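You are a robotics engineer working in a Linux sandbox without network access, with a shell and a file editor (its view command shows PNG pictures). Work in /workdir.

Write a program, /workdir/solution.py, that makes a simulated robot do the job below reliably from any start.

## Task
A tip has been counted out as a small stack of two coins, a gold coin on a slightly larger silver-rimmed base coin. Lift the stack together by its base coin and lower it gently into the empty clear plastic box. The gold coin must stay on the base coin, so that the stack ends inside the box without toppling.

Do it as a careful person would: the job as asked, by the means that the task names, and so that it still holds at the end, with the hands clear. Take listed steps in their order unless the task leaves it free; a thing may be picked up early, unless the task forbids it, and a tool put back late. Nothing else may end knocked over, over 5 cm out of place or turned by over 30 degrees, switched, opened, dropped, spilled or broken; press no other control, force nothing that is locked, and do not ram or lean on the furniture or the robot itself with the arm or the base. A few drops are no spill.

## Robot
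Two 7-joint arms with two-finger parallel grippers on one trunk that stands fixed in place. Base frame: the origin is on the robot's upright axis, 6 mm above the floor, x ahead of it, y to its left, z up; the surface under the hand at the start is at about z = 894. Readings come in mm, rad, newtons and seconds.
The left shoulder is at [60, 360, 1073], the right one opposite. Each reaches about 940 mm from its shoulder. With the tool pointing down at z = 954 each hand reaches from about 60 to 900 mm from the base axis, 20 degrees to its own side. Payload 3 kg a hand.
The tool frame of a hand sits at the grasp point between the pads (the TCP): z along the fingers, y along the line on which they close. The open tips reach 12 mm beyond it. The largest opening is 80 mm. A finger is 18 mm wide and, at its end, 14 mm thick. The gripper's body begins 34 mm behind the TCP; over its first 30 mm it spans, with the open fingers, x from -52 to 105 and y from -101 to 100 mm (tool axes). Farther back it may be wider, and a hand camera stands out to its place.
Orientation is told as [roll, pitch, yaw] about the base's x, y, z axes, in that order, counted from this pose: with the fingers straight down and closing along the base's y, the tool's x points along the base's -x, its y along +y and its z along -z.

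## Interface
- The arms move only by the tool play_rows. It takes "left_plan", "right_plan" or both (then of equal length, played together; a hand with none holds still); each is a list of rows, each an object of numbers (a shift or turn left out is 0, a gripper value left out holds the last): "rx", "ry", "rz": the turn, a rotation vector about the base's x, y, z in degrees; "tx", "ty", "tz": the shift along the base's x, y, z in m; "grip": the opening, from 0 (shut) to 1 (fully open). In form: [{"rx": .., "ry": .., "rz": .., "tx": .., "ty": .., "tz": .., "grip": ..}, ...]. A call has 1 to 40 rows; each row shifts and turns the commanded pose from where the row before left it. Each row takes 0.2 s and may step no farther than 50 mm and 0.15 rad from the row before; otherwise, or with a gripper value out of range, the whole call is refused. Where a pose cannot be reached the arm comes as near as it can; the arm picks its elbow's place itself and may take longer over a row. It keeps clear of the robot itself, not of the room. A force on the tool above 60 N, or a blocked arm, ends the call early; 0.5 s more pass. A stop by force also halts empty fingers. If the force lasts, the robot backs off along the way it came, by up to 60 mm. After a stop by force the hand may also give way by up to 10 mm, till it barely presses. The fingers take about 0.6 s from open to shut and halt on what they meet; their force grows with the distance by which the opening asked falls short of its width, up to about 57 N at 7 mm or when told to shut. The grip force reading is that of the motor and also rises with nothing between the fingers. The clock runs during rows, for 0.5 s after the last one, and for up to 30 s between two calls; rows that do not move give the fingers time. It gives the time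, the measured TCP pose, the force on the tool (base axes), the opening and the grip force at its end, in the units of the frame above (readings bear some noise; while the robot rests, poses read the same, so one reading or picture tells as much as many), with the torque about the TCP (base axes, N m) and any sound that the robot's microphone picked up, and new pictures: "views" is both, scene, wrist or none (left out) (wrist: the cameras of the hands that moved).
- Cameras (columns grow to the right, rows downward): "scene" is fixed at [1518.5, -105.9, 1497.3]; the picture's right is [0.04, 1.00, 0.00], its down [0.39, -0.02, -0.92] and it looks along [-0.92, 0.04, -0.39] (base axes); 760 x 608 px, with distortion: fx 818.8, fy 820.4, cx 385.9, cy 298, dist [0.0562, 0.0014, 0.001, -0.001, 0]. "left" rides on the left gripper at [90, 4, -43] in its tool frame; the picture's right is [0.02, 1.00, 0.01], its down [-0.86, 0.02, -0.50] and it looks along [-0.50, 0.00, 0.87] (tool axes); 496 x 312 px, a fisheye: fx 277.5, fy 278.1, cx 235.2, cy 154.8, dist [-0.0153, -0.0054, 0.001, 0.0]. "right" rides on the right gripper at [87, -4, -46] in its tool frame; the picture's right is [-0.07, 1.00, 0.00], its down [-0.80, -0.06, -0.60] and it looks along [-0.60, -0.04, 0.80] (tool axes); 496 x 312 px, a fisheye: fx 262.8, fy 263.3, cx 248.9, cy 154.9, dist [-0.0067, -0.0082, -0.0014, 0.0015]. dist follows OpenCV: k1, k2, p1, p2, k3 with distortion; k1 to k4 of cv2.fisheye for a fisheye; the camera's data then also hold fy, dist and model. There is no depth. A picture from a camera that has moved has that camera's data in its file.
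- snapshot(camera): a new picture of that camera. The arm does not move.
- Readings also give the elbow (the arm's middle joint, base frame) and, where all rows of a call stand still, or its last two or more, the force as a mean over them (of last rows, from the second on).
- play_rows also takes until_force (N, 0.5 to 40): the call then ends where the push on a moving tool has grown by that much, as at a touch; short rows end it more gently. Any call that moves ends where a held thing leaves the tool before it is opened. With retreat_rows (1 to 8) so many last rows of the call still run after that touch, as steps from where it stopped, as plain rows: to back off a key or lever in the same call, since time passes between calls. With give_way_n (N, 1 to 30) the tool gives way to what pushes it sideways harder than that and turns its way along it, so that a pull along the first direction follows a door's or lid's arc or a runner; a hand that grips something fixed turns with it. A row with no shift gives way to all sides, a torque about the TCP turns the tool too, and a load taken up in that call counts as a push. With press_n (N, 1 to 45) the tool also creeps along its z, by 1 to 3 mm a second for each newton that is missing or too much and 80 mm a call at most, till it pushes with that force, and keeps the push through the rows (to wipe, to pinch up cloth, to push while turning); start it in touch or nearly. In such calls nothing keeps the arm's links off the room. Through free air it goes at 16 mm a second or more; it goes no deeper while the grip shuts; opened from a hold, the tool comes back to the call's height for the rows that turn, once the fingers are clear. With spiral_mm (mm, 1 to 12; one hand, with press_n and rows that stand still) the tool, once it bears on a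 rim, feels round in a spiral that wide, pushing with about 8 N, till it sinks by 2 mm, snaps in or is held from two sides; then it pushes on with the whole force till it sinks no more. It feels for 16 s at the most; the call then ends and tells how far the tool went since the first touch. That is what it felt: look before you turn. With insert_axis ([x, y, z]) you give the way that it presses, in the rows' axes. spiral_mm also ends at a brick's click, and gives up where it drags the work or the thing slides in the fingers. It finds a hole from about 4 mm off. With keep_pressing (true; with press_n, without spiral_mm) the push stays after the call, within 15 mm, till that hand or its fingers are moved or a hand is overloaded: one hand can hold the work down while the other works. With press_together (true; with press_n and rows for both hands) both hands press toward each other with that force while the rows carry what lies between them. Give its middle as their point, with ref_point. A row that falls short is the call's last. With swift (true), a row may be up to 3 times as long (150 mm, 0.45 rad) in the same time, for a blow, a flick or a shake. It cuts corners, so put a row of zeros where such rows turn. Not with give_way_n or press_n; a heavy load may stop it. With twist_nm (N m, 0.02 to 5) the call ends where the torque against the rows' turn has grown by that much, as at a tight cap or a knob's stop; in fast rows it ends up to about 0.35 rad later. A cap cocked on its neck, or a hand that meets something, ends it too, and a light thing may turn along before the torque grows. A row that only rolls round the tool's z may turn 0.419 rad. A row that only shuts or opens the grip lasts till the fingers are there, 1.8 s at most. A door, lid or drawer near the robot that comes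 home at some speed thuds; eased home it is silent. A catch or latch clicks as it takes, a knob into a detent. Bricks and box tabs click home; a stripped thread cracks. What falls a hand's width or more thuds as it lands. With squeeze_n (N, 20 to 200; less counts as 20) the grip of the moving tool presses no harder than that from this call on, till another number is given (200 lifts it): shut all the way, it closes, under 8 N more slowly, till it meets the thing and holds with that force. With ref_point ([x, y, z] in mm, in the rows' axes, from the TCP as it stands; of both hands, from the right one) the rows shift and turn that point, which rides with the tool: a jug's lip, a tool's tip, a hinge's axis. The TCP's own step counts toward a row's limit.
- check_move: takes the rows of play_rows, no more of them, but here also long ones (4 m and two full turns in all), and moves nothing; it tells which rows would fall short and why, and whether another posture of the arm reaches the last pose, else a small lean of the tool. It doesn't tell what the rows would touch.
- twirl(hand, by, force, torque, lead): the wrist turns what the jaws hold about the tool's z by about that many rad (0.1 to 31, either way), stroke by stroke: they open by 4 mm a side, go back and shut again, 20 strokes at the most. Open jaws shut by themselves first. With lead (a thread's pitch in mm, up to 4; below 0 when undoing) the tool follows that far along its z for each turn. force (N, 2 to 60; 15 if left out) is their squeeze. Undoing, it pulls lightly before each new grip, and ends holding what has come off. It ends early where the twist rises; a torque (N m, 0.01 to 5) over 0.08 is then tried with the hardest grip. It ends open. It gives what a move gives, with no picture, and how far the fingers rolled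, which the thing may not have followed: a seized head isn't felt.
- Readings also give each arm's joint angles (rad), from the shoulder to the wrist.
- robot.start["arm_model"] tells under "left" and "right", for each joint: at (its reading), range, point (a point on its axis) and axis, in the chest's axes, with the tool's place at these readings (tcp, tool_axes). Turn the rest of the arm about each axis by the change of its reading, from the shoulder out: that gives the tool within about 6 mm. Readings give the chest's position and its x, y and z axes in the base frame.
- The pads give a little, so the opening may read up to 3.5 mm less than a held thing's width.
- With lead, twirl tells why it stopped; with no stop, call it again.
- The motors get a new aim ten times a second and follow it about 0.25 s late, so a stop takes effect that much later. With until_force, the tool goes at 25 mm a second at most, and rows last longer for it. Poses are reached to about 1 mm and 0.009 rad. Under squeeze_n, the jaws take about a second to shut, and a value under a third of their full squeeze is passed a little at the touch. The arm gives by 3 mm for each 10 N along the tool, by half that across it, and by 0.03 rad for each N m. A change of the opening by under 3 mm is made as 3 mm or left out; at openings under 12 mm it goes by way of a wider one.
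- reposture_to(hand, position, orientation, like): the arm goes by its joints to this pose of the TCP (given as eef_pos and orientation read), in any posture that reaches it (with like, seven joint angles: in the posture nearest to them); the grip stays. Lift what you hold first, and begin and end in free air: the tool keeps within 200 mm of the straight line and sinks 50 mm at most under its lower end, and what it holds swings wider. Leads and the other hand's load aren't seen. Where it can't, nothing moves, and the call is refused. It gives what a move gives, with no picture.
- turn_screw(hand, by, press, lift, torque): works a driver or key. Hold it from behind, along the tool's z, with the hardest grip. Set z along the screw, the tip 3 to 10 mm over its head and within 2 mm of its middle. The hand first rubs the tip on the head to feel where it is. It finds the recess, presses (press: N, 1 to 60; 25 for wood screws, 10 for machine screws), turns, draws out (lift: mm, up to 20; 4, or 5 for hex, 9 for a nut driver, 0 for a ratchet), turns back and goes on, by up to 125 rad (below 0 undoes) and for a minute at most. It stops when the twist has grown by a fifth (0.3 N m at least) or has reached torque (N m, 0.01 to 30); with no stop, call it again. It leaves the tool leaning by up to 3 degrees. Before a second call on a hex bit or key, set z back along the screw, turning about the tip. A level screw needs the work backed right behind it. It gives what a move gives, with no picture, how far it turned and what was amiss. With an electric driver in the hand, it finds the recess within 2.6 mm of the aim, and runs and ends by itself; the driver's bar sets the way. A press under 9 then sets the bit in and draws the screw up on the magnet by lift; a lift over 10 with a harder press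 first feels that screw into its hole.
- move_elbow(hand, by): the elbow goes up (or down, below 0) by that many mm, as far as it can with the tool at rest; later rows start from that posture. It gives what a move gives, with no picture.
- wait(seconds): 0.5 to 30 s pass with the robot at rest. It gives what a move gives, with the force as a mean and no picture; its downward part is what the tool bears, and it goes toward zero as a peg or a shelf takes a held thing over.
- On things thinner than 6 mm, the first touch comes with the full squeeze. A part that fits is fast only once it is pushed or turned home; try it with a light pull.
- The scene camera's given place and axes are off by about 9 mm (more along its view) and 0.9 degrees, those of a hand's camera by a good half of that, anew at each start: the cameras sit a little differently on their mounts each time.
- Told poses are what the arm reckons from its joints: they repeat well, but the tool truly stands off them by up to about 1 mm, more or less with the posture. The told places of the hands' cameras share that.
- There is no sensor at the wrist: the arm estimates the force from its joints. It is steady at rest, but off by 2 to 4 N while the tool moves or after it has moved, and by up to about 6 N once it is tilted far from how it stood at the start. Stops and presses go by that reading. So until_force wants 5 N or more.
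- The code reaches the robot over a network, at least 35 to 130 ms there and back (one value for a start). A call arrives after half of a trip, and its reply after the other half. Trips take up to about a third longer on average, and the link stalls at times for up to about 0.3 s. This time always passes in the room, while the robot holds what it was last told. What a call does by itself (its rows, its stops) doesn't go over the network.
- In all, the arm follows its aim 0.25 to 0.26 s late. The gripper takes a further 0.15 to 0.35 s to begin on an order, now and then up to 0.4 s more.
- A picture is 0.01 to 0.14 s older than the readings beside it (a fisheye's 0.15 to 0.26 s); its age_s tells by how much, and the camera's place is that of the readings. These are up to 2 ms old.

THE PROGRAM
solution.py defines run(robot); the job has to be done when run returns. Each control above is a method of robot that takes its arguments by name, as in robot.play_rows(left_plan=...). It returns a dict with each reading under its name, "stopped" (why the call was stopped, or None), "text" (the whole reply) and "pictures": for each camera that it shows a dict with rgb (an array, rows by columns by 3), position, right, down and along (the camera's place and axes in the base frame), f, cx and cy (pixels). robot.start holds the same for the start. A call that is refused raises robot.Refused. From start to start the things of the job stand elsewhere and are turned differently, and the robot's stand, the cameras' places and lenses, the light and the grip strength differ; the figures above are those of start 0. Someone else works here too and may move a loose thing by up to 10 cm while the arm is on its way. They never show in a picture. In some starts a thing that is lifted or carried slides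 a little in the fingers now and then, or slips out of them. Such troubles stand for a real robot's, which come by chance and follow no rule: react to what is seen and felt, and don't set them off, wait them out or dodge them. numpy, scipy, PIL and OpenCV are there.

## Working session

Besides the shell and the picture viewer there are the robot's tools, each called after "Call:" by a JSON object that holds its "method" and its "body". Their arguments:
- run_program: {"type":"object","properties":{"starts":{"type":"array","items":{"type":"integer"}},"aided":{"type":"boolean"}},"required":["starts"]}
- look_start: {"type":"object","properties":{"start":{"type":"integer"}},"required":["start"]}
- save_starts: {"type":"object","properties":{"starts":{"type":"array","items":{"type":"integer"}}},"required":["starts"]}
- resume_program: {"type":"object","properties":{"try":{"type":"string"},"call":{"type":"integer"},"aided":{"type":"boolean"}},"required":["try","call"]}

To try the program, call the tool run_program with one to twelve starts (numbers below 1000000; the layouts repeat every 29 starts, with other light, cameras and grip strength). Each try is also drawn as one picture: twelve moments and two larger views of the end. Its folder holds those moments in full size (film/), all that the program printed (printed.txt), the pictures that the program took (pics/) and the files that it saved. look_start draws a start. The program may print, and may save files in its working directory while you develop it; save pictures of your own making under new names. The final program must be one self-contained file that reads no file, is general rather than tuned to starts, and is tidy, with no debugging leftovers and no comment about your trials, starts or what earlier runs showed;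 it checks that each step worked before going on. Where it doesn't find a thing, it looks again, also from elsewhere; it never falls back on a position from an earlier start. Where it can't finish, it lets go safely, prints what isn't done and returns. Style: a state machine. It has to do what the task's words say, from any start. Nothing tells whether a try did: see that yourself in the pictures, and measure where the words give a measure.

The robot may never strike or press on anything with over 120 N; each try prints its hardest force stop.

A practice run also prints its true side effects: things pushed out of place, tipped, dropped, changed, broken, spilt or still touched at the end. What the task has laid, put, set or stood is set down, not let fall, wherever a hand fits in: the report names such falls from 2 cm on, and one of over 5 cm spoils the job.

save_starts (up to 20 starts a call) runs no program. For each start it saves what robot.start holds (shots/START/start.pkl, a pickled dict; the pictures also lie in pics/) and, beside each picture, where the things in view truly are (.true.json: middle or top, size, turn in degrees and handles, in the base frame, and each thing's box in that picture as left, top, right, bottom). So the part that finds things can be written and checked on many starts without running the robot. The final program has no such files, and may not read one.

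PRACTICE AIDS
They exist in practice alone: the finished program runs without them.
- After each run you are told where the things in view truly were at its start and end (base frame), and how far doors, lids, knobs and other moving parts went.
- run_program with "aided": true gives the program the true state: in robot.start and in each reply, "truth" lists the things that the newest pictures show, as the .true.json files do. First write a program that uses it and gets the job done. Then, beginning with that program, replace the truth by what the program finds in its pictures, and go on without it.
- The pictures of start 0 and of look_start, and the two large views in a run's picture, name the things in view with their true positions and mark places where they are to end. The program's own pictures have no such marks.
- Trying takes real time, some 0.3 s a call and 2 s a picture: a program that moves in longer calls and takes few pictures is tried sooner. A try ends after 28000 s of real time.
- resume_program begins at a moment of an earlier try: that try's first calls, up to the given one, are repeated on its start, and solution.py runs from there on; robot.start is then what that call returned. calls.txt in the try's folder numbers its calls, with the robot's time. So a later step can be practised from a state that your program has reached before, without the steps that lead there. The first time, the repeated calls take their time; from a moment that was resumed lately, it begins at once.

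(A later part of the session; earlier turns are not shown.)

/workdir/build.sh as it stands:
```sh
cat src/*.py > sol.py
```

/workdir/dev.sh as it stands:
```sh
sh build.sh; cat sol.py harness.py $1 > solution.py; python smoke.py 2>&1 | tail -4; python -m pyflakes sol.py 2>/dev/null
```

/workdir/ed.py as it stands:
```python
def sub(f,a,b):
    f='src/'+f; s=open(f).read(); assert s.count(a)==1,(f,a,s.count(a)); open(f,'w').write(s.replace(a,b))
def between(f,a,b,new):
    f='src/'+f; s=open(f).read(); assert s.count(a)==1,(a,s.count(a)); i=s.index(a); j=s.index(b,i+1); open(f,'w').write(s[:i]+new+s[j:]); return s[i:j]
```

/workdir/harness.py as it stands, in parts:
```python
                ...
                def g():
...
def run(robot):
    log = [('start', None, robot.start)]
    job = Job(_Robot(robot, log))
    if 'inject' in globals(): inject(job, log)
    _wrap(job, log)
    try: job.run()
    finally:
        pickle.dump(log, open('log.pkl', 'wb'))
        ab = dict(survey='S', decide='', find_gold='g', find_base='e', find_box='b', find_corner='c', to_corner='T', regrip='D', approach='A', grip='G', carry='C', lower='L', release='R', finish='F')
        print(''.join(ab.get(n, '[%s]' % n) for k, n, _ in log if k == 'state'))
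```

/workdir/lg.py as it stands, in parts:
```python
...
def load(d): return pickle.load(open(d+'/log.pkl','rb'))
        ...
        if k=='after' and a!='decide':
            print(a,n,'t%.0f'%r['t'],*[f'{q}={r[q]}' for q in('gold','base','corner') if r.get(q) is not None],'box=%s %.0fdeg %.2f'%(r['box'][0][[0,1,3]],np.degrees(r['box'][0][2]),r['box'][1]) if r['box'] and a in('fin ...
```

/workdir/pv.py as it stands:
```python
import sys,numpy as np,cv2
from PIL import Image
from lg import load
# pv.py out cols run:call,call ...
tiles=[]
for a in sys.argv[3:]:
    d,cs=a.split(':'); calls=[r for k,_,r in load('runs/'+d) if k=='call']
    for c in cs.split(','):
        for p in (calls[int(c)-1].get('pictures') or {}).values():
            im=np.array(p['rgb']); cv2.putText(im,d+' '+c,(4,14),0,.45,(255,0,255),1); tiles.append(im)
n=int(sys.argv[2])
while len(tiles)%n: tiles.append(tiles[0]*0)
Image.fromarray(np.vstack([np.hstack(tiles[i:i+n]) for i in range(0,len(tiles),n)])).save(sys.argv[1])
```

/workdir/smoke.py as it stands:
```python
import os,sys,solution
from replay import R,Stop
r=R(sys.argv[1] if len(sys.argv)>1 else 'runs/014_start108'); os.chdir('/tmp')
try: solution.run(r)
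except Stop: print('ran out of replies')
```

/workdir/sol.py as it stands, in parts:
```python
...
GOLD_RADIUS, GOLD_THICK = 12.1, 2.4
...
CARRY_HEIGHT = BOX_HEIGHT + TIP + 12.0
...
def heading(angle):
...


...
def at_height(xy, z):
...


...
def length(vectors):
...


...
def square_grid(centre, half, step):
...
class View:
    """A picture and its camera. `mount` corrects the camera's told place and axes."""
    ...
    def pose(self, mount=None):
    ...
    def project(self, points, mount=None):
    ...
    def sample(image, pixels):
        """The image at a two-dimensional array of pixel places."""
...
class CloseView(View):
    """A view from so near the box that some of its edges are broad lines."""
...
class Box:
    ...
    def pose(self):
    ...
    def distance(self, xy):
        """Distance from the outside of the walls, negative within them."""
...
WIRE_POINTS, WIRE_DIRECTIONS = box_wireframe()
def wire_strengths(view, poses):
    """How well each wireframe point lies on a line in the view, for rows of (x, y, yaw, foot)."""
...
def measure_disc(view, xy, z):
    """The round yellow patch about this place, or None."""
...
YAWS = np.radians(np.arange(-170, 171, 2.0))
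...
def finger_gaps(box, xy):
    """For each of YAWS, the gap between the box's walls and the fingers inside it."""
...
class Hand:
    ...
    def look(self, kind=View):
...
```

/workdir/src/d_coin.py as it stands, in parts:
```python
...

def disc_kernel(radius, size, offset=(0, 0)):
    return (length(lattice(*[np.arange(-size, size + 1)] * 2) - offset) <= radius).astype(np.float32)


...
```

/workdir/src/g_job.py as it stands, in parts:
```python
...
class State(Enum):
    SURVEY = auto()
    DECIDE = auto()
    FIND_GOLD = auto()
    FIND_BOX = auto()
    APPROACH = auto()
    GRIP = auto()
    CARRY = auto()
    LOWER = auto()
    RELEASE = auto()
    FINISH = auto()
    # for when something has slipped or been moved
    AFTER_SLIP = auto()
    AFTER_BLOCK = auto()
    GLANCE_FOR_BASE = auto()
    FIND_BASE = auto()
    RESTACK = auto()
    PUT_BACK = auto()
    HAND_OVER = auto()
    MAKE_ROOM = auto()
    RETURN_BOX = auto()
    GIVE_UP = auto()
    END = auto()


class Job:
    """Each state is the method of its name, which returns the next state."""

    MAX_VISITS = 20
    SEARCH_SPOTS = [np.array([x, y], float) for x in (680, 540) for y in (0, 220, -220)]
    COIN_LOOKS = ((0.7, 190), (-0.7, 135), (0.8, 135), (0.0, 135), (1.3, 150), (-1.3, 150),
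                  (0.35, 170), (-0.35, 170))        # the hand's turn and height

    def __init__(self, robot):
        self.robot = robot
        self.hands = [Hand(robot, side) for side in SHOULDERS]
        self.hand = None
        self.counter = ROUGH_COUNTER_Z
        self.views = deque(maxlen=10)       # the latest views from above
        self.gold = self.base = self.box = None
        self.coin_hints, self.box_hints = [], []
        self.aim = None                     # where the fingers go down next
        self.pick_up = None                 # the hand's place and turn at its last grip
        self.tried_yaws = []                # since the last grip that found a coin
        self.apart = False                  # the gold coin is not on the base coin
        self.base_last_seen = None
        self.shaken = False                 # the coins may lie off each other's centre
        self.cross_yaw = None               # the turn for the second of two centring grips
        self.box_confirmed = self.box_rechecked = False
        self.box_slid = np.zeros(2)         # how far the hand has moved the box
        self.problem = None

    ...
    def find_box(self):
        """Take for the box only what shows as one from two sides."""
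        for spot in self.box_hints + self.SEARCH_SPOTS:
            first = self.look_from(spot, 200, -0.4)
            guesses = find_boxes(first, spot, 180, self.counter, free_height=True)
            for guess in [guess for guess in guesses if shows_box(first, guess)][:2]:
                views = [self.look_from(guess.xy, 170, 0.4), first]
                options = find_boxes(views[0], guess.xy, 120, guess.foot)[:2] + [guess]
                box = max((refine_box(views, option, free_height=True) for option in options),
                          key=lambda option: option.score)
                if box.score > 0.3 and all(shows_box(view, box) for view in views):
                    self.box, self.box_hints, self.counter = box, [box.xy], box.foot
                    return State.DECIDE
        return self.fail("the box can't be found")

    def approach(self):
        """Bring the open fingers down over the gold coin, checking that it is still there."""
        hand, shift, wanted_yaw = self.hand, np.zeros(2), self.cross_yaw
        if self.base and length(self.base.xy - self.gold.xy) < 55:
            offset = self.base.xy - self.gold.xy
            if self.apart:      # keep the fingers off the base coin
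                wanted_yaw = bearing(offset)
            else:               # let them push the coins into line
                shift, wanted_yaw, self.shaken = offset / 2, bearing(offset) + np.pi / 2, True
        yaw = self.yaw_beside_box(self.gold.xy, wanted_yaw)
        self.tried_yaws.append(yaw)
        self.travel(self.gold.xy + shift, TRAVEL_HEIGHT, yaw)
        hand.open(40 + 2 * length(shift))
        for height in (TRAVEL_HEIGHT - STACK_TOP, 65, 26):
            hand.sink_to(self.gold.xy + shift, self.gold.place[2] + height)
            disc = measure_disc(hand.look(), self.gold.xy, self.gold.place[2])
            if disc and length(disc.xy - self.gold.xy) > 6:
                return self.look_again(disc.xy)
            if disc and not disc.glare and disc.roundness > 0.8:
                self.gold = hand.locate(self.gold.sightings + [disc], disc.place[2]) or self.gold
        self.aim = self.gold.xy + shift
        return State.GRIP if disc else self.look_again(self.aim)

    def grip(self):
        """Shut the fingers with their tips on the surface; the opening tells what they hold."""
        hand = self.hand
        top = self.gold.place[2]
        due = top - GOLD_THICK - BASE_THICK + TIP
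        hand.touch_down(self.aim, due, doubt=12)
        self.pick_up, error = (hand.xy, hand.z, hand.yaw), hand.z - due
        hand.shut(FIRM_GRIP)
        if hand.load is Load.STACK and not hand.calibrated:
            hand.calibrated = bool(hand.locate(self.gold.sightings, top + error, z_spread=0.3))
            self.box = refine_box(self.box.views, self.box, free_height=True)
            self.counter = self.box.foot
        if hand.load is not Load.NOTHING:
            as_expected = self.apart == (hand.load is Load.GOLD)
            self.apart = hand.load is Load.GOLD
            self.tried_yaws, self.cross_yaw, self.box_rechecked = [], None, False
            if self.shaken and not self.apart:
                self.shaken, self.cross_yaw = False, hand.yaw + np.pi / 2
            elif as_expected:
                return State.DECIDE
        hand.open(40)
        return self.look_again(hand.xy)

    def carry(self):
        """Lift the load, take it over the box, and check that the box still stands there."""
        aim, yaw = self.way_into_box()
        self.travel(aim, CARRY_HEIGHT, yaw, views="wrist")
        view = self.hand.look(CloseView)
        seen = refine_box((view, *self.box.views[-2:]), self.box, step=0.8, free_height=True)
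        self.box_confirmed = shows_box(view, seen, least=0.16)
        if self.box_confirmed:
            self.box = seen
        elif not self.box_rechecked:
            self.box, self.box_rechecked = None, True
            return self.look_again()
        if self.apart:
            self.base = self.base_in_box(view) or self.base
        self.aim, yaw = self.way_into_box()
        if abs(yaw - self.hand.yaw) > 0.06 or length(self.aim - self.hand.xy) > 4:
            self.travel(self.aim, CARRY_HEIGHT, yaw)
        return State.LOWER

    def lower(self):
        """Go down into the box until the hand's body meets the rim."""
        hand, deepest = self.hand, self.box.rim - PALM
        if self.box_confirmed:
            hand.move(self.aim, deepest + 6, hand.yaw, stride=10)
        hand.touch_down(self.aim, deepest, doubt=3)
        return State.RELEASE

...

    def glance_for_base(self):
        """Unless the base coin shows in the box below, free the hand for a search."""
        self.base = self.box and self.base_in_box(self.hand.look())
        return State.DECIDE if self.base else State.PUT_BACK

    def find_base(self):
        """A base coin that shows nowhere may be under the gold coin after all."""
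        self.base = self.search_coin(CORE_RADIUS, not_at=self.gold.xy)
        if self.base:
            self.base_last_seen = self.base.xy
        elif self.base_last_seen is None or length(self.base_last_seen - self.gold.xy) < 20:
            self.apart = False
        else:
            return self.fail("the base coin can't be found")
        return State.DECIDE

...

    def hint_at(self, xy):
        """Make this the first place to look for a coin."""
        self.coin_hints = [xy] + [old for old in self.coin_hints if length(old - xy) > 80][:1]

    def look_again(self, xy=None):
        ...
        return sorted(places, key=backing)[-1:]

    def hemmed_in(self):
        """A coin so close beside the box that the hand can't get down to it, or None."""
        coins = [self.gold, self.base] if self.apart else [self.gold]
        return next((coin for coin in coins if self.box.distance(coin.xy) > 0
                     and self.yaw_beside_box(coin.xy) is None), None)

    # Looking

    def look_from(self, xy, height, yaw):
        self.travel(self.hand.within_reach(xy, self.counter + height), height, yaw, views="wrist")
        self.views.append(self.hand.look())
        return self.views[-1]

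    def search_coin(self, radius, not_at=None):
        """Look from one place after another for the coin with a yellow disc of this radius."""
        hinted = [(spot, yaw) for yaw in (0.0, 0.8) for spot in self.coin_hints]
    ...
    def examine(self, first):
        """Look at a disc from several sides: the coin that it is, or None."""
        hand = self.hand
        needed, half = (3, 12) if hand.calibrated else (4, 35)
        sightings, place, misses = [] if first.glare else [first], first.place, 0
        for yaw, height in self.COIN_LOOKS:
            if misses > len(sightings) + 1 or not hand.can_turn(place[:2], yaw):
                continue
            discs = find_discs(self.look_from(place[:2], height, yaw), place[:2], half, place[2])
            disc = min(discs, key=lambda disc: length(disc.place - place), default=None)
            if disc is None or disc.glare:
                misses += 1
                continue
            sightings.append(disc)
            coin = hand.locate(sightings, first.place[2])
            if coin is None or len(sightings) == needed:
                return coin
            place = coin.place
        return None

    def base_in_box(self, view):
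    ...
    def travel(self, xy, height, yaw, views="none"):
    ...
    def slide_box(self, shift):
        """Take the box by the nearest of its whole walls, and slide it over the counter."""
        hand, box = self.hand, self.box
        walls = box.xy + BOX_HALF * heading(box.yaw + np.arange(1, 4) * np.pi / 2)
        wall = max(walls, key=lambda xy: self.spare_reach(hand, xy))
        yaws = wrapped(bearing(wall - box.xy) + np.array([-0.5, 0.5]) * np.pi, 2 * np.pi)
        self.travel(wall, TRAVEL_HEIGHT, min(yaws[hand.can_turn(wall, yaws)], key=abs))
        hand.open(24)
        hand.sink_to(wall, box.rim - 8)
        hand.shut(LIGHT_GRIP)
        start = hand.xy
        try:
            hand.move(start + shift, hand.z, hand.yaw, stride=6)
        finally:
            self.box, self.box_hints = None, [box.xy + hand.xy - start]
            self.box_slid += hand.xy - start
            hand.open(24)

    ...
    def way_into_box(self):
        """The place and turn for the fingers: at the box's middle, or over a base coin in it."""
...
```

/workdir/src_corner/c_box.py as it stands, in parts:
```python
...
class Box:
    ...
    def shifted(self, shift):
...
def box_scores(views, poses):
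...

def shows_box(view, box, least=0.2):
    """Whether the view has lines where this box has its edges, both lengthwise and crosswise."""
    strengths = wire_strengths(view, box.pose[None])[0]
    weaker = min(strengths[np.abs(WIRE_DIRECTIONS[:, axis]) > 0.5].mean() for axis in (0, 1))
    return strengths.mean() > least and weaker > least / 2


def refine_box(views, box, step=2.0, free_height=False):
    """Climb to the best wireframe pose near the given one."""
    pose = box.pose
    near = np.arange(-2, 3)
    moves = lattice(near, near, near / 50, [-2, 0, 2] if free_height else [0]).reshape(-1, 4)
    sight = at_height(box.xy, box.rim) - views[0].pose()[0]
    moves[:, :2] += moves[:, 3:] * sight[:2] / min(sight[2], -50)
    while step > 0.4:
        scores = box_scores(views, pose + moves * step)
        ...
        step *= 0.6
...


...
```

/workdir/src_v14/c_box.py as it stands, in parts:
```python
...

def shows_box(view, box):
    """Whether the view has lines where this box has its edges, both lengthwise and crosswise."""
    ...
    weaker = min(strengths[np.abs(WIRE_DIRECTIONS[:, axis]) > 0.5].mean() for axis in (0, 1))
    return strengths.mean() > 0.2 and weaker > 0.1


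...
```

```bash
cd /workdir && python tl.py runs/023_start12[01]; python tl.py runs/023_start119 | tail -9; python lg.py find_gold runs/023_start120 | tail -32 | cut -c1-70
```

```text
runs/023_start120
find_gold 5 gold=675 12 915   TRUE 674 13 914 0 | 674 13 912 0 | 548 -162 948 0
approach 15   TRUE 674 13 914 0 | 674 13 912 0 | 569 -250 948 0
grip 18 y-0 w23.9  TRUE 674 12 914 0 | 674 12 912 0 | 569 -250 948 0
carry 19 gold=675 12 920   TRUE 600 -89 908 0 | 600 -89 906 0 | 569 -250 948 0
after_slip 19  
find_gold 22 gold=601 -90 909  
find_base 32 gold=601 -90 909  
approach 42  
grip 46 y34 w39.7 
find_gold 49 gold=601 -90 909  
approach 59  
grip 62 y-56 w23.6  TRUE 600 -90 908 0 | 600 -89 906 0 | 569 -250 948 0
carry 63 gold=601 -90 909   TRUE 551 -191 906 180 | 593 -163 906 0 | 569 -250 948 0
after_slip 63  
find_gold 82  
give_up 83  
runs/023_start121
find_gold 5 gold=671 119 909   TRUE 669 120 914 0 | 669 120 911 0 | 662 -38 948 0
approach 15  
grip 18 y-48 w23.9 
carry 19 gold=670 119 909  
after_slip 19  
find_gold 22 gold=671 120 915  
find_base 32 gold=671 120 915  
approach 42  
find_gold 45 gold=671 120 916  
approach 55  
grip 59 y-134 w40.0 
find_gold 62 gold=670 120 916  
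approach 72  
find_gold 75 gold=671 120 916  
approach 85  
find_gold 88 gold=671 120 916  
approach 98  
find_gold 101 gold=671 120 916  
approach 111  
grip 114 y-48 w23.9  TRUE 670 120 914 0 | 670 120 911 0 | 662 -38 948 0
carry 115 gold=671 120 915   TRUE 666 7 996 0 | 666 7 993 0 | 662 -38 948 0
after_slip 115  
find_gold 125  
give_up 126  
carry 151 gold=616 59 905   TRUE 542 -61 998 0 | 542 -61 995 0 | 541 -61 938 0
lower 152 gold=616 59 905   TRUE 542 -61 944 0 | 542 -61 898 0 | 541 -61 938 0
after_slip 152  
glance_for_base 153 base=544 -61 899  
carry 154 base=543 -61 899   TRUE 544 -61 996 0 | 542 -61 898 0 | 541 -61 938 0
lower 156 base=543 -61 899   TRUE 544 -62 937 0 | 542 -61 898 0 | 541 -61 938 0
release 157   TRUE 544 -61 900 0 | 542 -61 898 0 | 541 -61 938 0
find_gold 160 gold=544 -62 902  
finish 163 gold=544 -62 902  
approach 42 t112 gold=[600.9 -89.7 909.7]  yaw 34 w 40.0
grip 46 t122 box=[ 569.  -251.1  905.7] 180deg 0.79 yaw 34 w 39.7
    47 t125.4 r 12 [ 600.7  -89.6 1135.6] [0.2 0.  0.1] 39.7 0.1 0.2 p
    48 t127.6 r 8 [ 599.5  -89.9 1095.5] [-0.3  0.2 39.9] 39.7 0.1 0.5
    49 t130.9 r 13 [ 600.7  -90.2 1040.5] [  0.   -0.1 -39.8] 39.7 0.1
find_gold 49 t131 gold=[600.7 -90.1 909.4]  yaw -40 w 39.7
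find_box 51 t136 gold=[600.7 -90.1 909.4] box=[ 568.5 -251.7  906.5] 1
approach 59 t152 gold=[600.7 -90.1 909.4]  yaw -56 w 39.7
grip 62 t160 gold=[600.7 -90.1 909.4] box=[ 568.5 -251.7  906.5] 180de
carry 63 t164 gold=[600.7 -90.1 909.4] box=[ 568.5 -251.7  906.5] 180d
after_slip 63 t164  yaw -46 w 0.0
    64 t166.4 r 9 [ 568.8 -251.1 1136.8] [ 0.  -0.3 -0.1] 0.0 33.5 -1.
    65 t168.6 r 8 [ 600.2  -90.2 1136.1] [-0.2 -0.1  0.1] 0.0 33.4 -0.
    66 t171.1 r 9 [ 568.2 -252.2 1136.6] [ 0.1  0.1 46.1] 0.0 34.2 0.3
    67 t172.8 r 5 [ 549.9 -195.2 1096.2] [ 0.   0.2 39.9] 0.0 33.7 -1.
    68 t176.0 r 13 [ 548.8 -196.1 1041.7] [ -0.3  -0.2 -39.9] 0.0 33.4
    69 t179.4 r 14 [ 548.4 -196.2 1041.4] [ 0.4  0.1 45.8] 0.0 33.8 2.
    70 t181.4 r 7 [ 600.8  -90.2 1136.3] [ 0.1 -0.3 45.8] 0.0 33.7 -0.
    71 t184.3 r 11 [ 679.7    0.1 1136.6] [ -0.1   0.4 -17.1] 0.0 33.9
    72 t187.2 r 11 [ 555.8 -186.4 1096.4] [ 0.  -0.2 40.1] 0.0 34.1 -1
    73 t190.4 r 13 [ 553.9 -186.9 1040.9] [ -0.2  -0.2 -40.3] 0.0 33.8
    74 t193.8 r 14 [ 555.4 -185.3 1041.9] [ 0.   0.  45.8] 0.0 34.0 -0
    75 t196.8 r 12 [ 588.5  134.3 1136. ] [  0.1   0.1 -17.3] 0.0 33.4
    76 t200.1 r 13 [ 680.5 -220.6 1137.6] [ -0.2   0.  -17.1] 0.0 33.8
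    77 t202.8 r 10 [ 539.6    0.4 1136.2] [  0.2   0.1 -17.2] 0.0 34.4
    78 t205.1 r 8 [ 521.3  198.2 1136.1] [  0.2   0.1 -17.2] 0.0 33.6 
    79 t208.6 r 14 [ 540.7 -220.4 1136.5] [ -0.2  -0.1 -17.2] 0.0 33.8
    80 t211.4 r 11 [ 548.8 -191.2 1096.6] [ 0.   0.  40.1] 0.0 34.1 -0
    81 t214.6 r 13 [ 548.7 -192.3 1041.9] [ -0.2   0.  -40. ] 0.0 33.2
    82 t218.1 r 14 [ 548.4 -191.8 1041.6] [ 0.1  0.1 45.8] 0.0 33.8 -1
find_gold 82 t218  yaw 46 w 0.0
give_up 83 t220  yaw 0 w 0.0
```

```bash
cd /workdir && python pv.py v/m.png 3 023_start120:64,66,67,68,69,71 023_start121:38,40,42; python lg.py approach runs/023_start121 | sed -n '16,30p' | cut -c1-120
```

```text
after_slip 19 t53  yaw -44 w 0.0
find_gold 22 t61 gold=[670.7 119.7 914.7]  yaw -40 w 0.0
find_base 32 t86 gold=[670.7 119.7 914.7]  yaw -17 w 0.0
find_box 34 t92 gold=[670.7 119.7 914.7] box=[663.9 -38.3 906.9] 3deg 0.63 yaw 23 w 0.0
    35 t95.7 l 11 [ 671.   119.1 1042.2] [  0.1  -0.4 -48. ] 0.0 38.7 -0.5 pic  
    36 t97.8 l 5 [ 671.   118.9 1042. ] [  0.1  -0.4 -47.9] 40.0 0.0 -0.4   
    37 t99.0 l 3 [ 671.   120.  1039.2] [ -0.1   0.3 -47.9] 40.0 0.1 0.3   
    38 t100.0 l 2 [ 671.   119.9 1039.4] [ -0.1   0.3 -47.9] 40.0 0.0 0.4 pic  
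    39 t103.4 l 14 [670.8 120.3 978.7] [  0.   -0.1 -47.9] 40.0 0.1 0.2   
    40 t104.3 l 2 [671.  120.3 979. ] [  0.   -0.1 -47.9] 40.0 0.0 0.1 pic  
    41 t107.0 l 10 [670.6 119.3 940.7] [  0.   -0.1 -47.9] 40.0 0.0 0.2   
    42 t107.9 l 2 [670.5 119.4 940.8] [  0.   -0.1 -47.9] 40.0 0.1 0.3 pic  
approach 42 t108  yaw -48 w 40.0
find_gold 45 t117 gold=[670.5 120.  915.8]  yaw -40 w 40.0
find_box 47 t122 gold=[670.5 120.  915.8] box=[664.2 -38.4 906.4] 3deg 0.63 yaw 23 w 40.0
```

View /workdir/v/m.png

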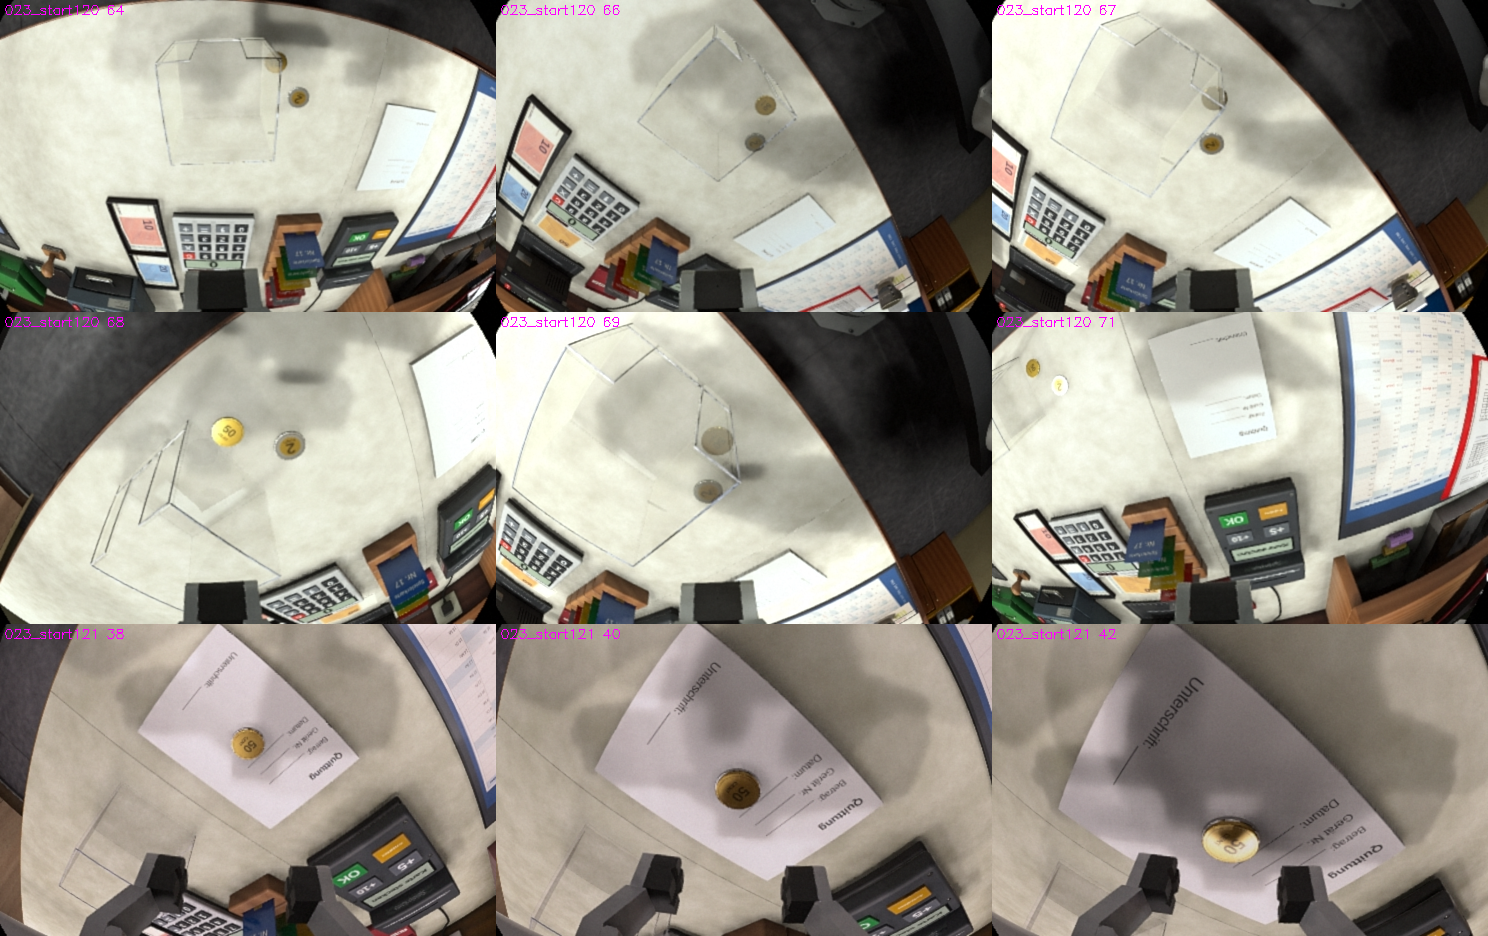

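```bash
cd /workdir && python - <<'E'
import numpy as np
from lg import load
for d in('023_start118','023_start120'):
    n=0;prev=None
    for k,a,r in load('runs/'+d):
        if k=='state': cur=a
        if k in('call','start'):
            n+=k=='call'
            for t in r.get('truth') or []:
                if t['name']=='note box' and n<22: print(n,'t%.0f'%r['t'],t['centre'][:2],end='; ')
    print()
E
python t_over.py runs/020_start114; python lg.py none runs/020_start114 | grep -E 'find_box|carry|grip' | cut -c1-140; python lg.py none runs/013_start101 | grep -E 'find_box|carry|grip' | cut -c1-140;python lg.py none runs/013_start103 | cut -c1-140
```

```text
0 t0 [589.0, -98.0]; 1 t8 [589.0, -98.0]; 2 t11 [589.0, -98.0]; 3 t13 [589.0, -98.0]; 4 t16 [589.0, -98.0]; 5 t19 [589.0, -98.0]; 6 t22 [589.0, -98.0]; 7 t26 [589.0, -98.0]; 8 t28 [589.0, -98.0]; 9 t30 [589.0, -98.0]; 10 t32 [589.0, -98.0]; 11 t32 [589.0, -98.0]; 12 t36 [589.0, -98.0]; 13 t37 [589.0, -98.0]; 14 t40 [589.0, -98.0]; 15 t40 [589.0, -98.0]; 16 t45 [589.0, -98.0]; 17 t47 [589.0, -98.0]; 18 t48 [589.0, -98.0]; 19 t52 [642.0, -92.0]; 20 t54 [642.0, -92.0]; 21 t56 [642.0, -92.0]; 
0 t0 [548.0, -162.0]; 1 t9 [548.0, -162.0]; 2 t12 [548.0, -162.0]; 3 t15 [548.0, -162.0]; 4 t18 [548.0, -162.0]; 5 t22 [548.0, -162.0]; 6 t25 [548.0, -162.0]; 7 t28 [548.0, -162.0]; 8 t31 [569.0, -250.0]; 9 t35 [569.0, -250.0]; 10 t36 [569.0, -250.0]; 11 t37 [569.0, -250.0]; 12 t41 [569.0, -250.0]; 13 t42 [569.0, -250.0]; 14 t44 [569.0, -250.0]; 15 t45 [569.0, -250.0]; 16 t51 [569.0, -250.0]; 17 t53 [569.0, -250.0]; 18 t54 [569.0, -250.0]; 19 t58 [569.0, -250.0]; 20 t61 [569.0, -250.0]; 21 t63 [569.0, -250.0]; 
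020_start114 63 [0.14 0.03] | [ 0.03 -0.01]     [0.17 0.03] | [ 0.1 -0. ]     [0.2  0.06] | [0.08 0.01]    
020_start114 66 [0.16 0.04] | [ 0.06 -0.01]     [0.18 0.02] | [ 0.01 -0.  ]     [0.23 0.07] | [0.12 0.04]    
find_box 7 t27 gold=[684.   73.8 901.7] box=[ 685.3 -172.   890. ] 128deg 0.49 yaw 23 w 80.1
grip 20 t58 gold=[684.1  73.9 896.3] corner=[610.3  21.   45. ] box=[ 684.7 -171.6  891.9] 128deg 0.51 yaw 40 w 24.1
regrip 29 t72 gold=[684.1  73.9 896.3]  yaw 45 w 40.0
find_box 34 t86 gold=[618.1  -2.3 896.7] base=[614.6   6.7 895.7] box=[ 684.6 -171.8  891.9] 128deg 0.49 yaw 23 w 40.0
grip 46 t111 box=[ 684.6 -171.8  891.9] 128deg 0.49 yaw 22 w 40.3
find_box 51 t125 gold=[615.7   1.7 896.4] box=[ 684.3 -171.7  892.2] 128deg 0.52 yaw 23 w 40.3
grip 62 t149 gold=[615.7   1.7 896.4] box=[ 684.3 -171.7  892.2] 128deg 0.52 yaw -68 w 24.1
carry 63 t153  yaw -8 w 24.1
find_box 65 t158 box=[ 684.5 -171.5  891.7] 128deg 0.51 yaw 23 w 24.1
carry 66 t161 box=[ 684.5 -171.5  891.7] 128deg 0.51 yaw -6 w 24.1
find_box 73 t180 gold=[ 683.8 -172.1  901.1] box=[ 684.9 -171.4  891.7] 128deg 0.50 yaw 23 w 30.2
find_box 7 t30 gold=[691.9  71.9 913.3] box=[ 650.1 -224.9  908.2] 142deg 0.43 yaw 23 w 80.0
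grip 17 t55 gold=[691.6  71.8 921.1] box=[ 650.1 -224.9  903.8] 142deg 0.43 yaw 0 w 23.9
carry 18 t60  yaw 6 w 23.9
find_box 20 t66 box=[ 652.2 -225.3  907.8] 142deg 0.68 yaw 23 w 23.9
carry 21 t68 box=[ 651.8 -224.9  907.8] 143deg 0.21 yaw 8 w 23.9
find_box 30 t98 gold=[ 652.7 -224.8  914. ] box=[ 652.4 -224.9  908.1] 142deg 0.68 yaw 23 w 30.2
runs/013_start103
survey 1 t0  yaw 0 w 80.1
find_gold 5 t23 gold=[692.6  49.8 914.3]  yaw 45 w 80.1
find_box 7 t30 gold=[692.6  49.8 914.3] box=[ 626.7 -186.1  906.5] 107deg 0.72 yaw 23 w 80.1
approach 15 t47 gold=[692.6  49.9 918.1]  yaw 0 w 39.9
grip 17 t55 gold=[692.6  49.9 918.1] box=[ 626.7 -186.1  902. ] 107deg 0.72 yaw 0 w 24.1
carry 18 t60  yaw -26 w 24.1
find_box 20 t66 box=[ 626.9 -186.1  905.4] 107deg 0.69 yaw 23 w 24.1
carry 21 t69 box=[ 626.9 -186.1  905.4] 107deg 0.69 yaw 60 w 3.5
after_slip 21 t69  yaw 60 w 3.5
find_gold 29 t94 gold=[ 622.2 -150.5  911. ]  yaw 46 w 0.0
find_box 31 t101 gold=[ 622.2 -150.5  911. ] box=[ 627.  -186.1  905.4] 107deg 0.62 yaw 23 w 0.0
finish 32 t104 gold=[ 622.2 -150.5  911. ]  yaw 0 w 0.0
```

```bash
cd /workdir && python pv.py v/m.png 3 020_start114:63,64,66 && python - <<'E'
import numpy as np,sol
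from lg import load
calls=[r for k,_,r in load('runs/023_start121') if k=='call']
aft=[r for k,a,r in load('runs/023_start121') if k=='after' and a=='find_box'][1]
for n in(38,40,42):
    v=sol.View(calls[n-1]['pictures']['left'],aft['mount']); g=aft['gold']
    for sh in(0,8,15,30):
        o=sol.square_grid((0,0),22,.5); y=v.sample(v.tones,v.project(g+sol.at_height(o+[sh,0],0.)))[...,1]; r=sol.length(o)
        print(n,sh,'%.2f'%(y[r<11]>np.median(y[r>17])+.1).mean(),end=' | ')
    print(sol.measure_disc(v,g[:2],g[2]) is not None)
E
```

```text
38 0 1.00 | 38 8 0.69 | 38 15 0.31 | 38 30 0.00 | True
40 0 1.00 | 40 8 0.67 | 40 15 0.30 | 40 30 0.00 | True
42 0 0.91 | 42 8 0.67 | 42 15 0.30 | 42 30 0.00 | False
```

View /workdir/v/m.png

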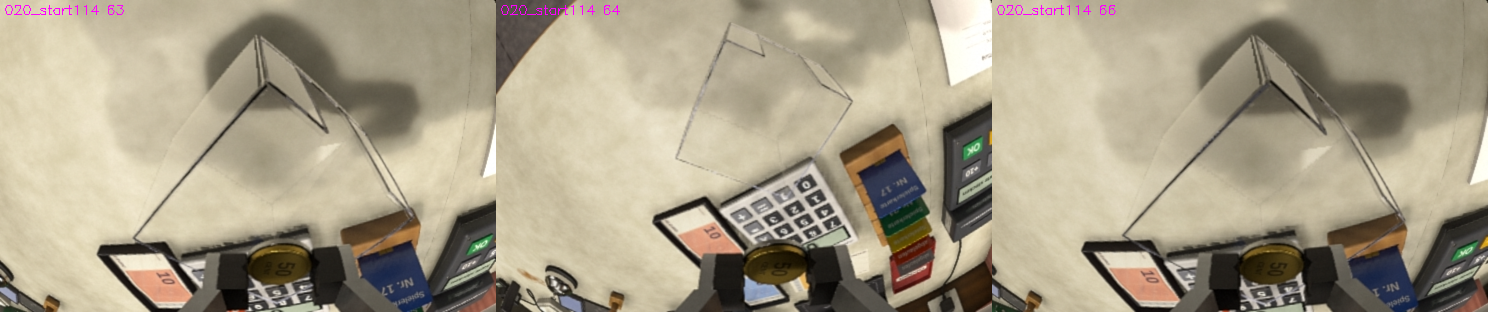

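```bash
cd /workdir && cat > t_over.py <<'E'
import sys,numpy as np,sol
from lg import load
def st(v,pose):
    s=sol.wire_strengths(v,pose[None])[0]
    ax=[s[np.abs(sol.WIRE_DIRECTIONS[:,a])>.5] for a in(0,1)]
    return np.array([s.mean(),min(q.mean() for q in ax),min(np.sort(q)[-12:].mean() for q in ax)])
np.set_printoptions(precision=2)
rng=np.random.default_rng(0)
for d in sys.argv[1:]:
    cur='';box=None;n=0
    for k,a,r in load(d):
        if k=='state': cur=a
        if k=='call':
            n+=1
            if cur in('carry','hover'): pic=r.get('pictures') and not r['stopped'] and list(r['pictures'].values())[0]; pn=n
        if k=='after':
            if r['box']: box=r['box'][0]
            if a in('carry','hover') and pic:
                v=sol.CloseView(pic,r['mount'])
                wrong=np.array([st(v,box+np.r_[rng.uniform(8,100)*sol.heading(box[2]+rng.integers(4)*np.pi/2+(rng.uniform(0,7) if i%2 else 0)),0,0]) for i in range(400)])
                print(d[5:],pn,st(v,box),wrong.max(0),np.percentile(wrong,98,axis=0))
E
python t_over.py runs/01[34]_* runs/020_*
```

```text
013_start100 35 [0.19 0.16 0.56] [0.13 0.04 0.25] [0.08 0.02 0.11]
013_start100 38 [0.23 0.17 0.55] [0.12 0.05 0.21] [0.1  0.02 0.12]
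013_start101 18 [-0.   -0.17  0.02] [0.13 0.07 0.31] [0.05 0.01 0.12]
013_start101 21 [0.28 0.19 0.58] [0.14 0.07 0.38] [0.12 0.01 0.14]
013_start102 20 [0.36 0.18 0.62] [0.17 0.05 0.39] [0.15 0.03 0.21]
013_start103 18 [0.2  0.15 0.62] [0.15 0.07 0.37] [0.08 0.02 0.18]
013_start104 18 [0.34 0.22 0.78] [0.2  0.11 0.43] [0.11 0.01 0.1 ]
013_start105 18 [-0.   -0.01  0.06] [0.06 0.01 0.15] [0.02 0.01 0.09]
014_start106 19 [0.41 0.32 0.76] [0.15 0.1  0.4 ] [0.12 0.02 0.16]
014_start107 19 [0.46 0.48 0.93] [0.18 0.06 0.37] [0.16 0.04 0.29]
014_start108 19 [0.39 0.33 0.84] [0.18 0.1  0.41] [0.14 0.04 0.19]
014_start109 19 [0.37 0.28 0.68] [0.16 0.05 0.26] [0.13 0.02 0.17]
014_start110 19 [0.29 0.2  0.59] [0.14 0.06 0.26] [0.12 0.02 0.16]
014_start110 22 [0.17 0.13 0.42] [0.12 0.04 0.24] [0.08 0.02 0.17]
020_start112 28 [0.33 0.33 0.98] [0.15 0.19 0.76] [0.13 0.05 0.34]
020_start113 102 [0.44 0.32 0.8 ] [0.17 0.08 0.31] [0.13 0.01 0.15]
020_start114 63 [0.2  0.06 0.23] [0.15 0.06 0.25] [0.13 0.02 0.14]
020_start114 66 [0.23 0.08 0.25] [0.16 0.06 0.21] [0.13 0.03 0.16]
020_start115 63 [0.52 0.34 0.84] [0.19 0.11 0.41] [0.17 0.04 0.31]
020_start116 99 [0.33 0.26 0.75] [0.16 0.12 0.47] [0.11 0.07 0.33]
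020_start117 93 [0.33 0.28 0.8 ] [0.18 0.08 0.29] [0.14 0.02 0.15]
```

```bash
cd /workdir && python - <<'E'
from ed import *
sub('c_box.py','def shows_box(view, box, least=0.2):','def shows_box(view, box):')
sub('c_box.py','strengths.mean() > least and weaker > least / 2','strengths.mean() > 0.2 and weaker > 0.1')
sub('c_box.py','def refine_box(','''def best_shift(view, box):
    """The shift of up to about 10 cm with which this box fits the view best."""
    shifts = square_grid((0, 0), 106, 2).reshape(-1, 2)
    return shifts[box_scores([view], box.pose + np.pad(shifts, ((0, 0), (0, 2)))).argmax()]


def refine_box(''')
E
sh build.sh; cat > t_over.py <<'E'
import sys,numpy as np,sol,time
from lg import load
np.set_printoptions(precision=2)
for d in sys.argv[1:]:
    cur='';box=None;n=0
    for k,a,r in load(d):
        if k=='state': cur=a
        if k=='call':
            n+=1
            if cur in('carry','hover'): pic=r.get('pictures') and list(r['pictures'].values())[0]; pn=n
        if k=='after':
            if r['box']: box=r['box'][0]
            if a in('carry','hover') and pic:
                v=sol.CloseView(pic,r['mount']); b=sol.Box(box[:2],box[2],box[3]); t=time.time()
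                s=sol.best_shift(v,b); m=sol.refine_box([v],b.shifted(s),step=.8)
                print(d[5:],pn,s,'%.2f'%m.score,sol.shows_box(v,m),'off %.0f'%sol.length(r['pos'][:2]-b.xy),'%.1fs'%(time.time()-t))
E
python t_over.py runs/01[34]_* runs/02[03]_*
```

```text
013_start100 35 [ 0. -2.] 0.29 True off 1 0.6s
013_start100 38 [ 0. -2.] 0.30 True off 0 0.4s
013_start101 18 [4. 0.] 0.33 True off 1 0.4s
013_start101 21 [0. 0.] 0.29 True off 1 0.4s
013_start102 20 [0. 0.] 0.36 True off 3 0.5s
013_start103 18 [2. 0.] 0.34 True off 1 0.4s
013_start103 21 [0. 0.] 0.46 True off 0 0.5s
013_start104 18 [0. 0.] 0.34 True off 1 0.4s
013_start105 18 [-50.  20.] 0.30 True off 1 0.4s
014_start106 19 [0. 0.] 0.42 True off 1 0.5s
014_start107 19 [0. 0.] 0.46 True off 2 0.4s
014_start108 19 [0. 0.] 0.44 True off 1 0.4s
014_start109 19 [0. 0.] 0.39 True off 0 0.4s
014_start110 19 [0. 0.] 0.31 True off 0 0.5s
014_start110 22 [0. 2.] 0.30 True off 0 0.5s
014_start111 19 [ 0. -2.] 0.52 True off 0 0.5s
020_start112 28 [0. 0.] 0.33 True off 0 0.4s
020_start113 102 [0. 0.] 0.46 True off 0 0.4s
020_start114 63 [0. 0.] 0.24 True off 0 0.4s
020_start114 66 [0. 0.] 0.25 True off 0 0.5s
020_start115 63 [0. 0.] 0.52 True off 1 0.4s
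020_start116 99 [0. 2.] 0.46 True off 1 0.4s
020_start117 28 [ 2. -4.] 0.16 False off 199 0.4s
020_start117 93 [0. 0.] 0.34 True off 1 0.4s
023_start118 19 [54.  6.] 0.34 True off 0 0.4s
023_start118 63 [2. 0.] 0.45 True off 0 0.4s
023_start118 107 [ 0. -2.] 0.63 True off 0 0.4s
023_start118 162 [0. 0.] 0.59 True off 1 0.4s
023_start119 19 [0. 0.] 0.56 True off 0 0.4s
023_start119 63 [0. 0.] 0.59 True off 0 0.5s
023_start119 107 [0. 0.] 0.58 True off 0 0.4s
023_start119 151 [0. 0.] 0.52 True off 1 0.4s
023_start119 154 [0. 0.] 0.47 True off 1 0.4s
023_start120 19 [ 22. -90.] 0.33 True off 0 0.5s
023_start120 63 [0. 0.] 0.49 True off 0 0.5s
023_start121 19 [0. 0.] 0.53 True off 0 0.5s
023_start121 115 [0. 0.] 0.41 True off 0 0.5s
```

```bash
cd /workdir && python - <<'E'
from ed import *
sub('g_job.py','''    CARRY = auto()
''','''    LIFT = auto()
    CARRY = auto()
    HOVER = auto()
''')
sub('g_job.py','''            elif as_expected:
                return State.DECIDE
''','''            elif as_expected:
                return State.LIFT
''')
between('g_job.py','    def carry(self):','    def lower(self):','''    def lift(self):
        self.travel(self.hand.xy, CARRY_HEIGHT, self.hand.yaw)
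        return State.DECIDE

    def carry(self):
        """Stop short of the box, so that only a load that is still whole goes over it."""
        hand = self.hand
        aim, yaw = self.way_into_box()
        share = np.mean(self.box.distance(np.linspace(hand.xy, aim)) > 30)
        if share > 0.2:
            self.travel(hand.xy + share * (aim - hand.xy), CARRY_HEIGHT, yaw)
        return State.HOVER

    def hover(self):
        """Hold the load over the box, and check that the box still stands there."""
        self.box_confirmed = False
        self.aim, yaw = self.way_into_box()
        self.travel(self.aim, CARRY_HEIGHT, yaw, views="wrist")
        view = self.hand.look(CloseView)
        seen = refine_box([view], self.box.shifted(best_shift(view, self.box)), step=0.8)
        if length(seen.xy - self.box.xy) < 7 and seen.score > 0.15:
            self.box = refine_box((view, *self.box.views[-2:]), self.box, step=0.8, free_height=True)
            self.box_confirmed = True
        elif shows_box(view, seen):
            self.note_box(seen)
            return self.look_again()
        elif not self.box_rechecked:
            self.box, self.box_rechecked = None, True
            return self.look_again()
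        if self.apart:
            self.base = self.base_in_box(view) or self.base
        self.aim, yaw = self.way_into_box()
        if abs(yaw - self.hand.yaw) > 0.06 or length(self.aim - self.hand.xy) > 4:
            self.travel(self.aim, CARRY_HEIGHT, yaw)
        return State.LOWER

''')
between('g_job.py','    def glance_for_base','    def find_base','''    def glance_for_base(self):
        """Unless the base coin shows in the box, free the hand for a search."""
        hand = self.hand
        self.base = self.box and self.base_in_box(hand.look())
        if not self.base:
            return State.PUT_BACK
        self.aim = self.base.xy
        fits = np.interp(hand.yaw, YAWS, finger_gaps(self.box, self.aim)) > 2
        return State.LOWER if fits and hand.z < self.box.rim else State.DECIDE

''')
sub('g_job.py','''                    self.box, self.box_hints, self.counter = box, [box.xy], box.foot
''','''                    self.note_box(box)
''')
sub('g_job.py','''            self.box = refine_box(self.box.views, self.box, free_height=True)
            self.counter = self.box.foot
''','''            self.note_box(refine_box(self.box.views, self.box, free_height=True))
''')
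sub('g_job.py','''    def hint_at(self''','''    def note_box(self, box):
        self.box = self.last_box = box
        self.box_hints, self.counter = [box.xy], box.foot

    def hint_at(self''')
sub('g_job.py','self.gold = self.base = self.box = None\n        self.coin_hints','self.gold = self.base = self.box = self.last_box = None\n        self.coin_hints')
sub('g_job.py','''            self.box, self.box_hints = None, [box.xy + hand.xy - start]
            self.box_slid += hand.xy - start
''','''            self.note_box(box.shifted(hand.xy - start))
            self.box, self.box_slid = None, self.box_slid + hand.xy - start
''')
sub('g_job.py','''                  (0.35, 170), (-0.35, 170))        # the hand's turn and height''','''                  (0.35, 170), (-0.35, 170), (1.8, 135), (-1.8, 135), (2.3, 150), (-2.3, 150))''')
sub('g_job.py','''    COIN_LOOKS =''','''    # The hand's turns and heights for a close look at a coin.
    COIN_LOOKS =''')
sub('g_job.py','''        for yaw, height in self.COIN_LOOKS:
''','''        for yaw, height in sorted(self.COIN_LOOKS, key=lambda look: self.veiled(first.xy, look[0])):
''')
sub('g_job.py','''    # Looking
''','''    def veiled(self, xy, yaw):
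        """Whether a hand over this place, turned so, would see it through the box."""
        sight_line = xy - np.linspace(0, 50, 6)[:, None] * heading(yaw)
        distances = self.last_box.distance(sight_line) if self.last_box else [0]
        return distances[0] > 0 and min(distances[1:]) < GOLD_RADIUS

    # Looking
''')
sub('g_job.py','''            disc = measure_disc(hand.look(), self.gold.xy, self.gold.place[2])
''','''            view = hand.look()
            disc = measure_disc(view, self.gold.xy, self.gold.place[2])
''')
sub('g_job.py','return State.GRIP if disc else self.look_again(self.aim)','return State.GRIP if disc or shows_gold(view, self.gold.place) else self.look_again(self.aim)')
sub('d_coin.py','def disc_kernel(','''def shows_gold(view, place):
    """Whether most of a coin's area here is yellow, even if glare or shade spoil its outline."""
    offsets = square_grid((0, 0), 22, 0.5)
    yellow = view.sample(view.tones, view.project(place + at_height(offsets, 0.0)))[..., 1]
    around = np.median(yellow[length(offsets) > 17])
    return np.mean(yellow[length(offsets) < 11] > around + 0.1) > 0.7


def disc_kernel(''')
E
sh dev.sh
```

```text
SgbAG[lift][after_block]b[after_block]b[after_block]b[after_slip]ge[after_block]g[after_block]g
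ran out of replies
```

```bash
cd /workdir && sed -i "s/find_corner='c', to_corner='T', regrip='D'/lift='U', hover='H'/" harness.py && sed -i "s/'find_box','carry','grip'/'find_box','hover','grip'/" lg.py && sh dev.sh
```

```text
SgbAGU[after_block]b[after_block]b[after_block]b[after_slip]ge[after_block]g[after_block]g
ran out of replies
```

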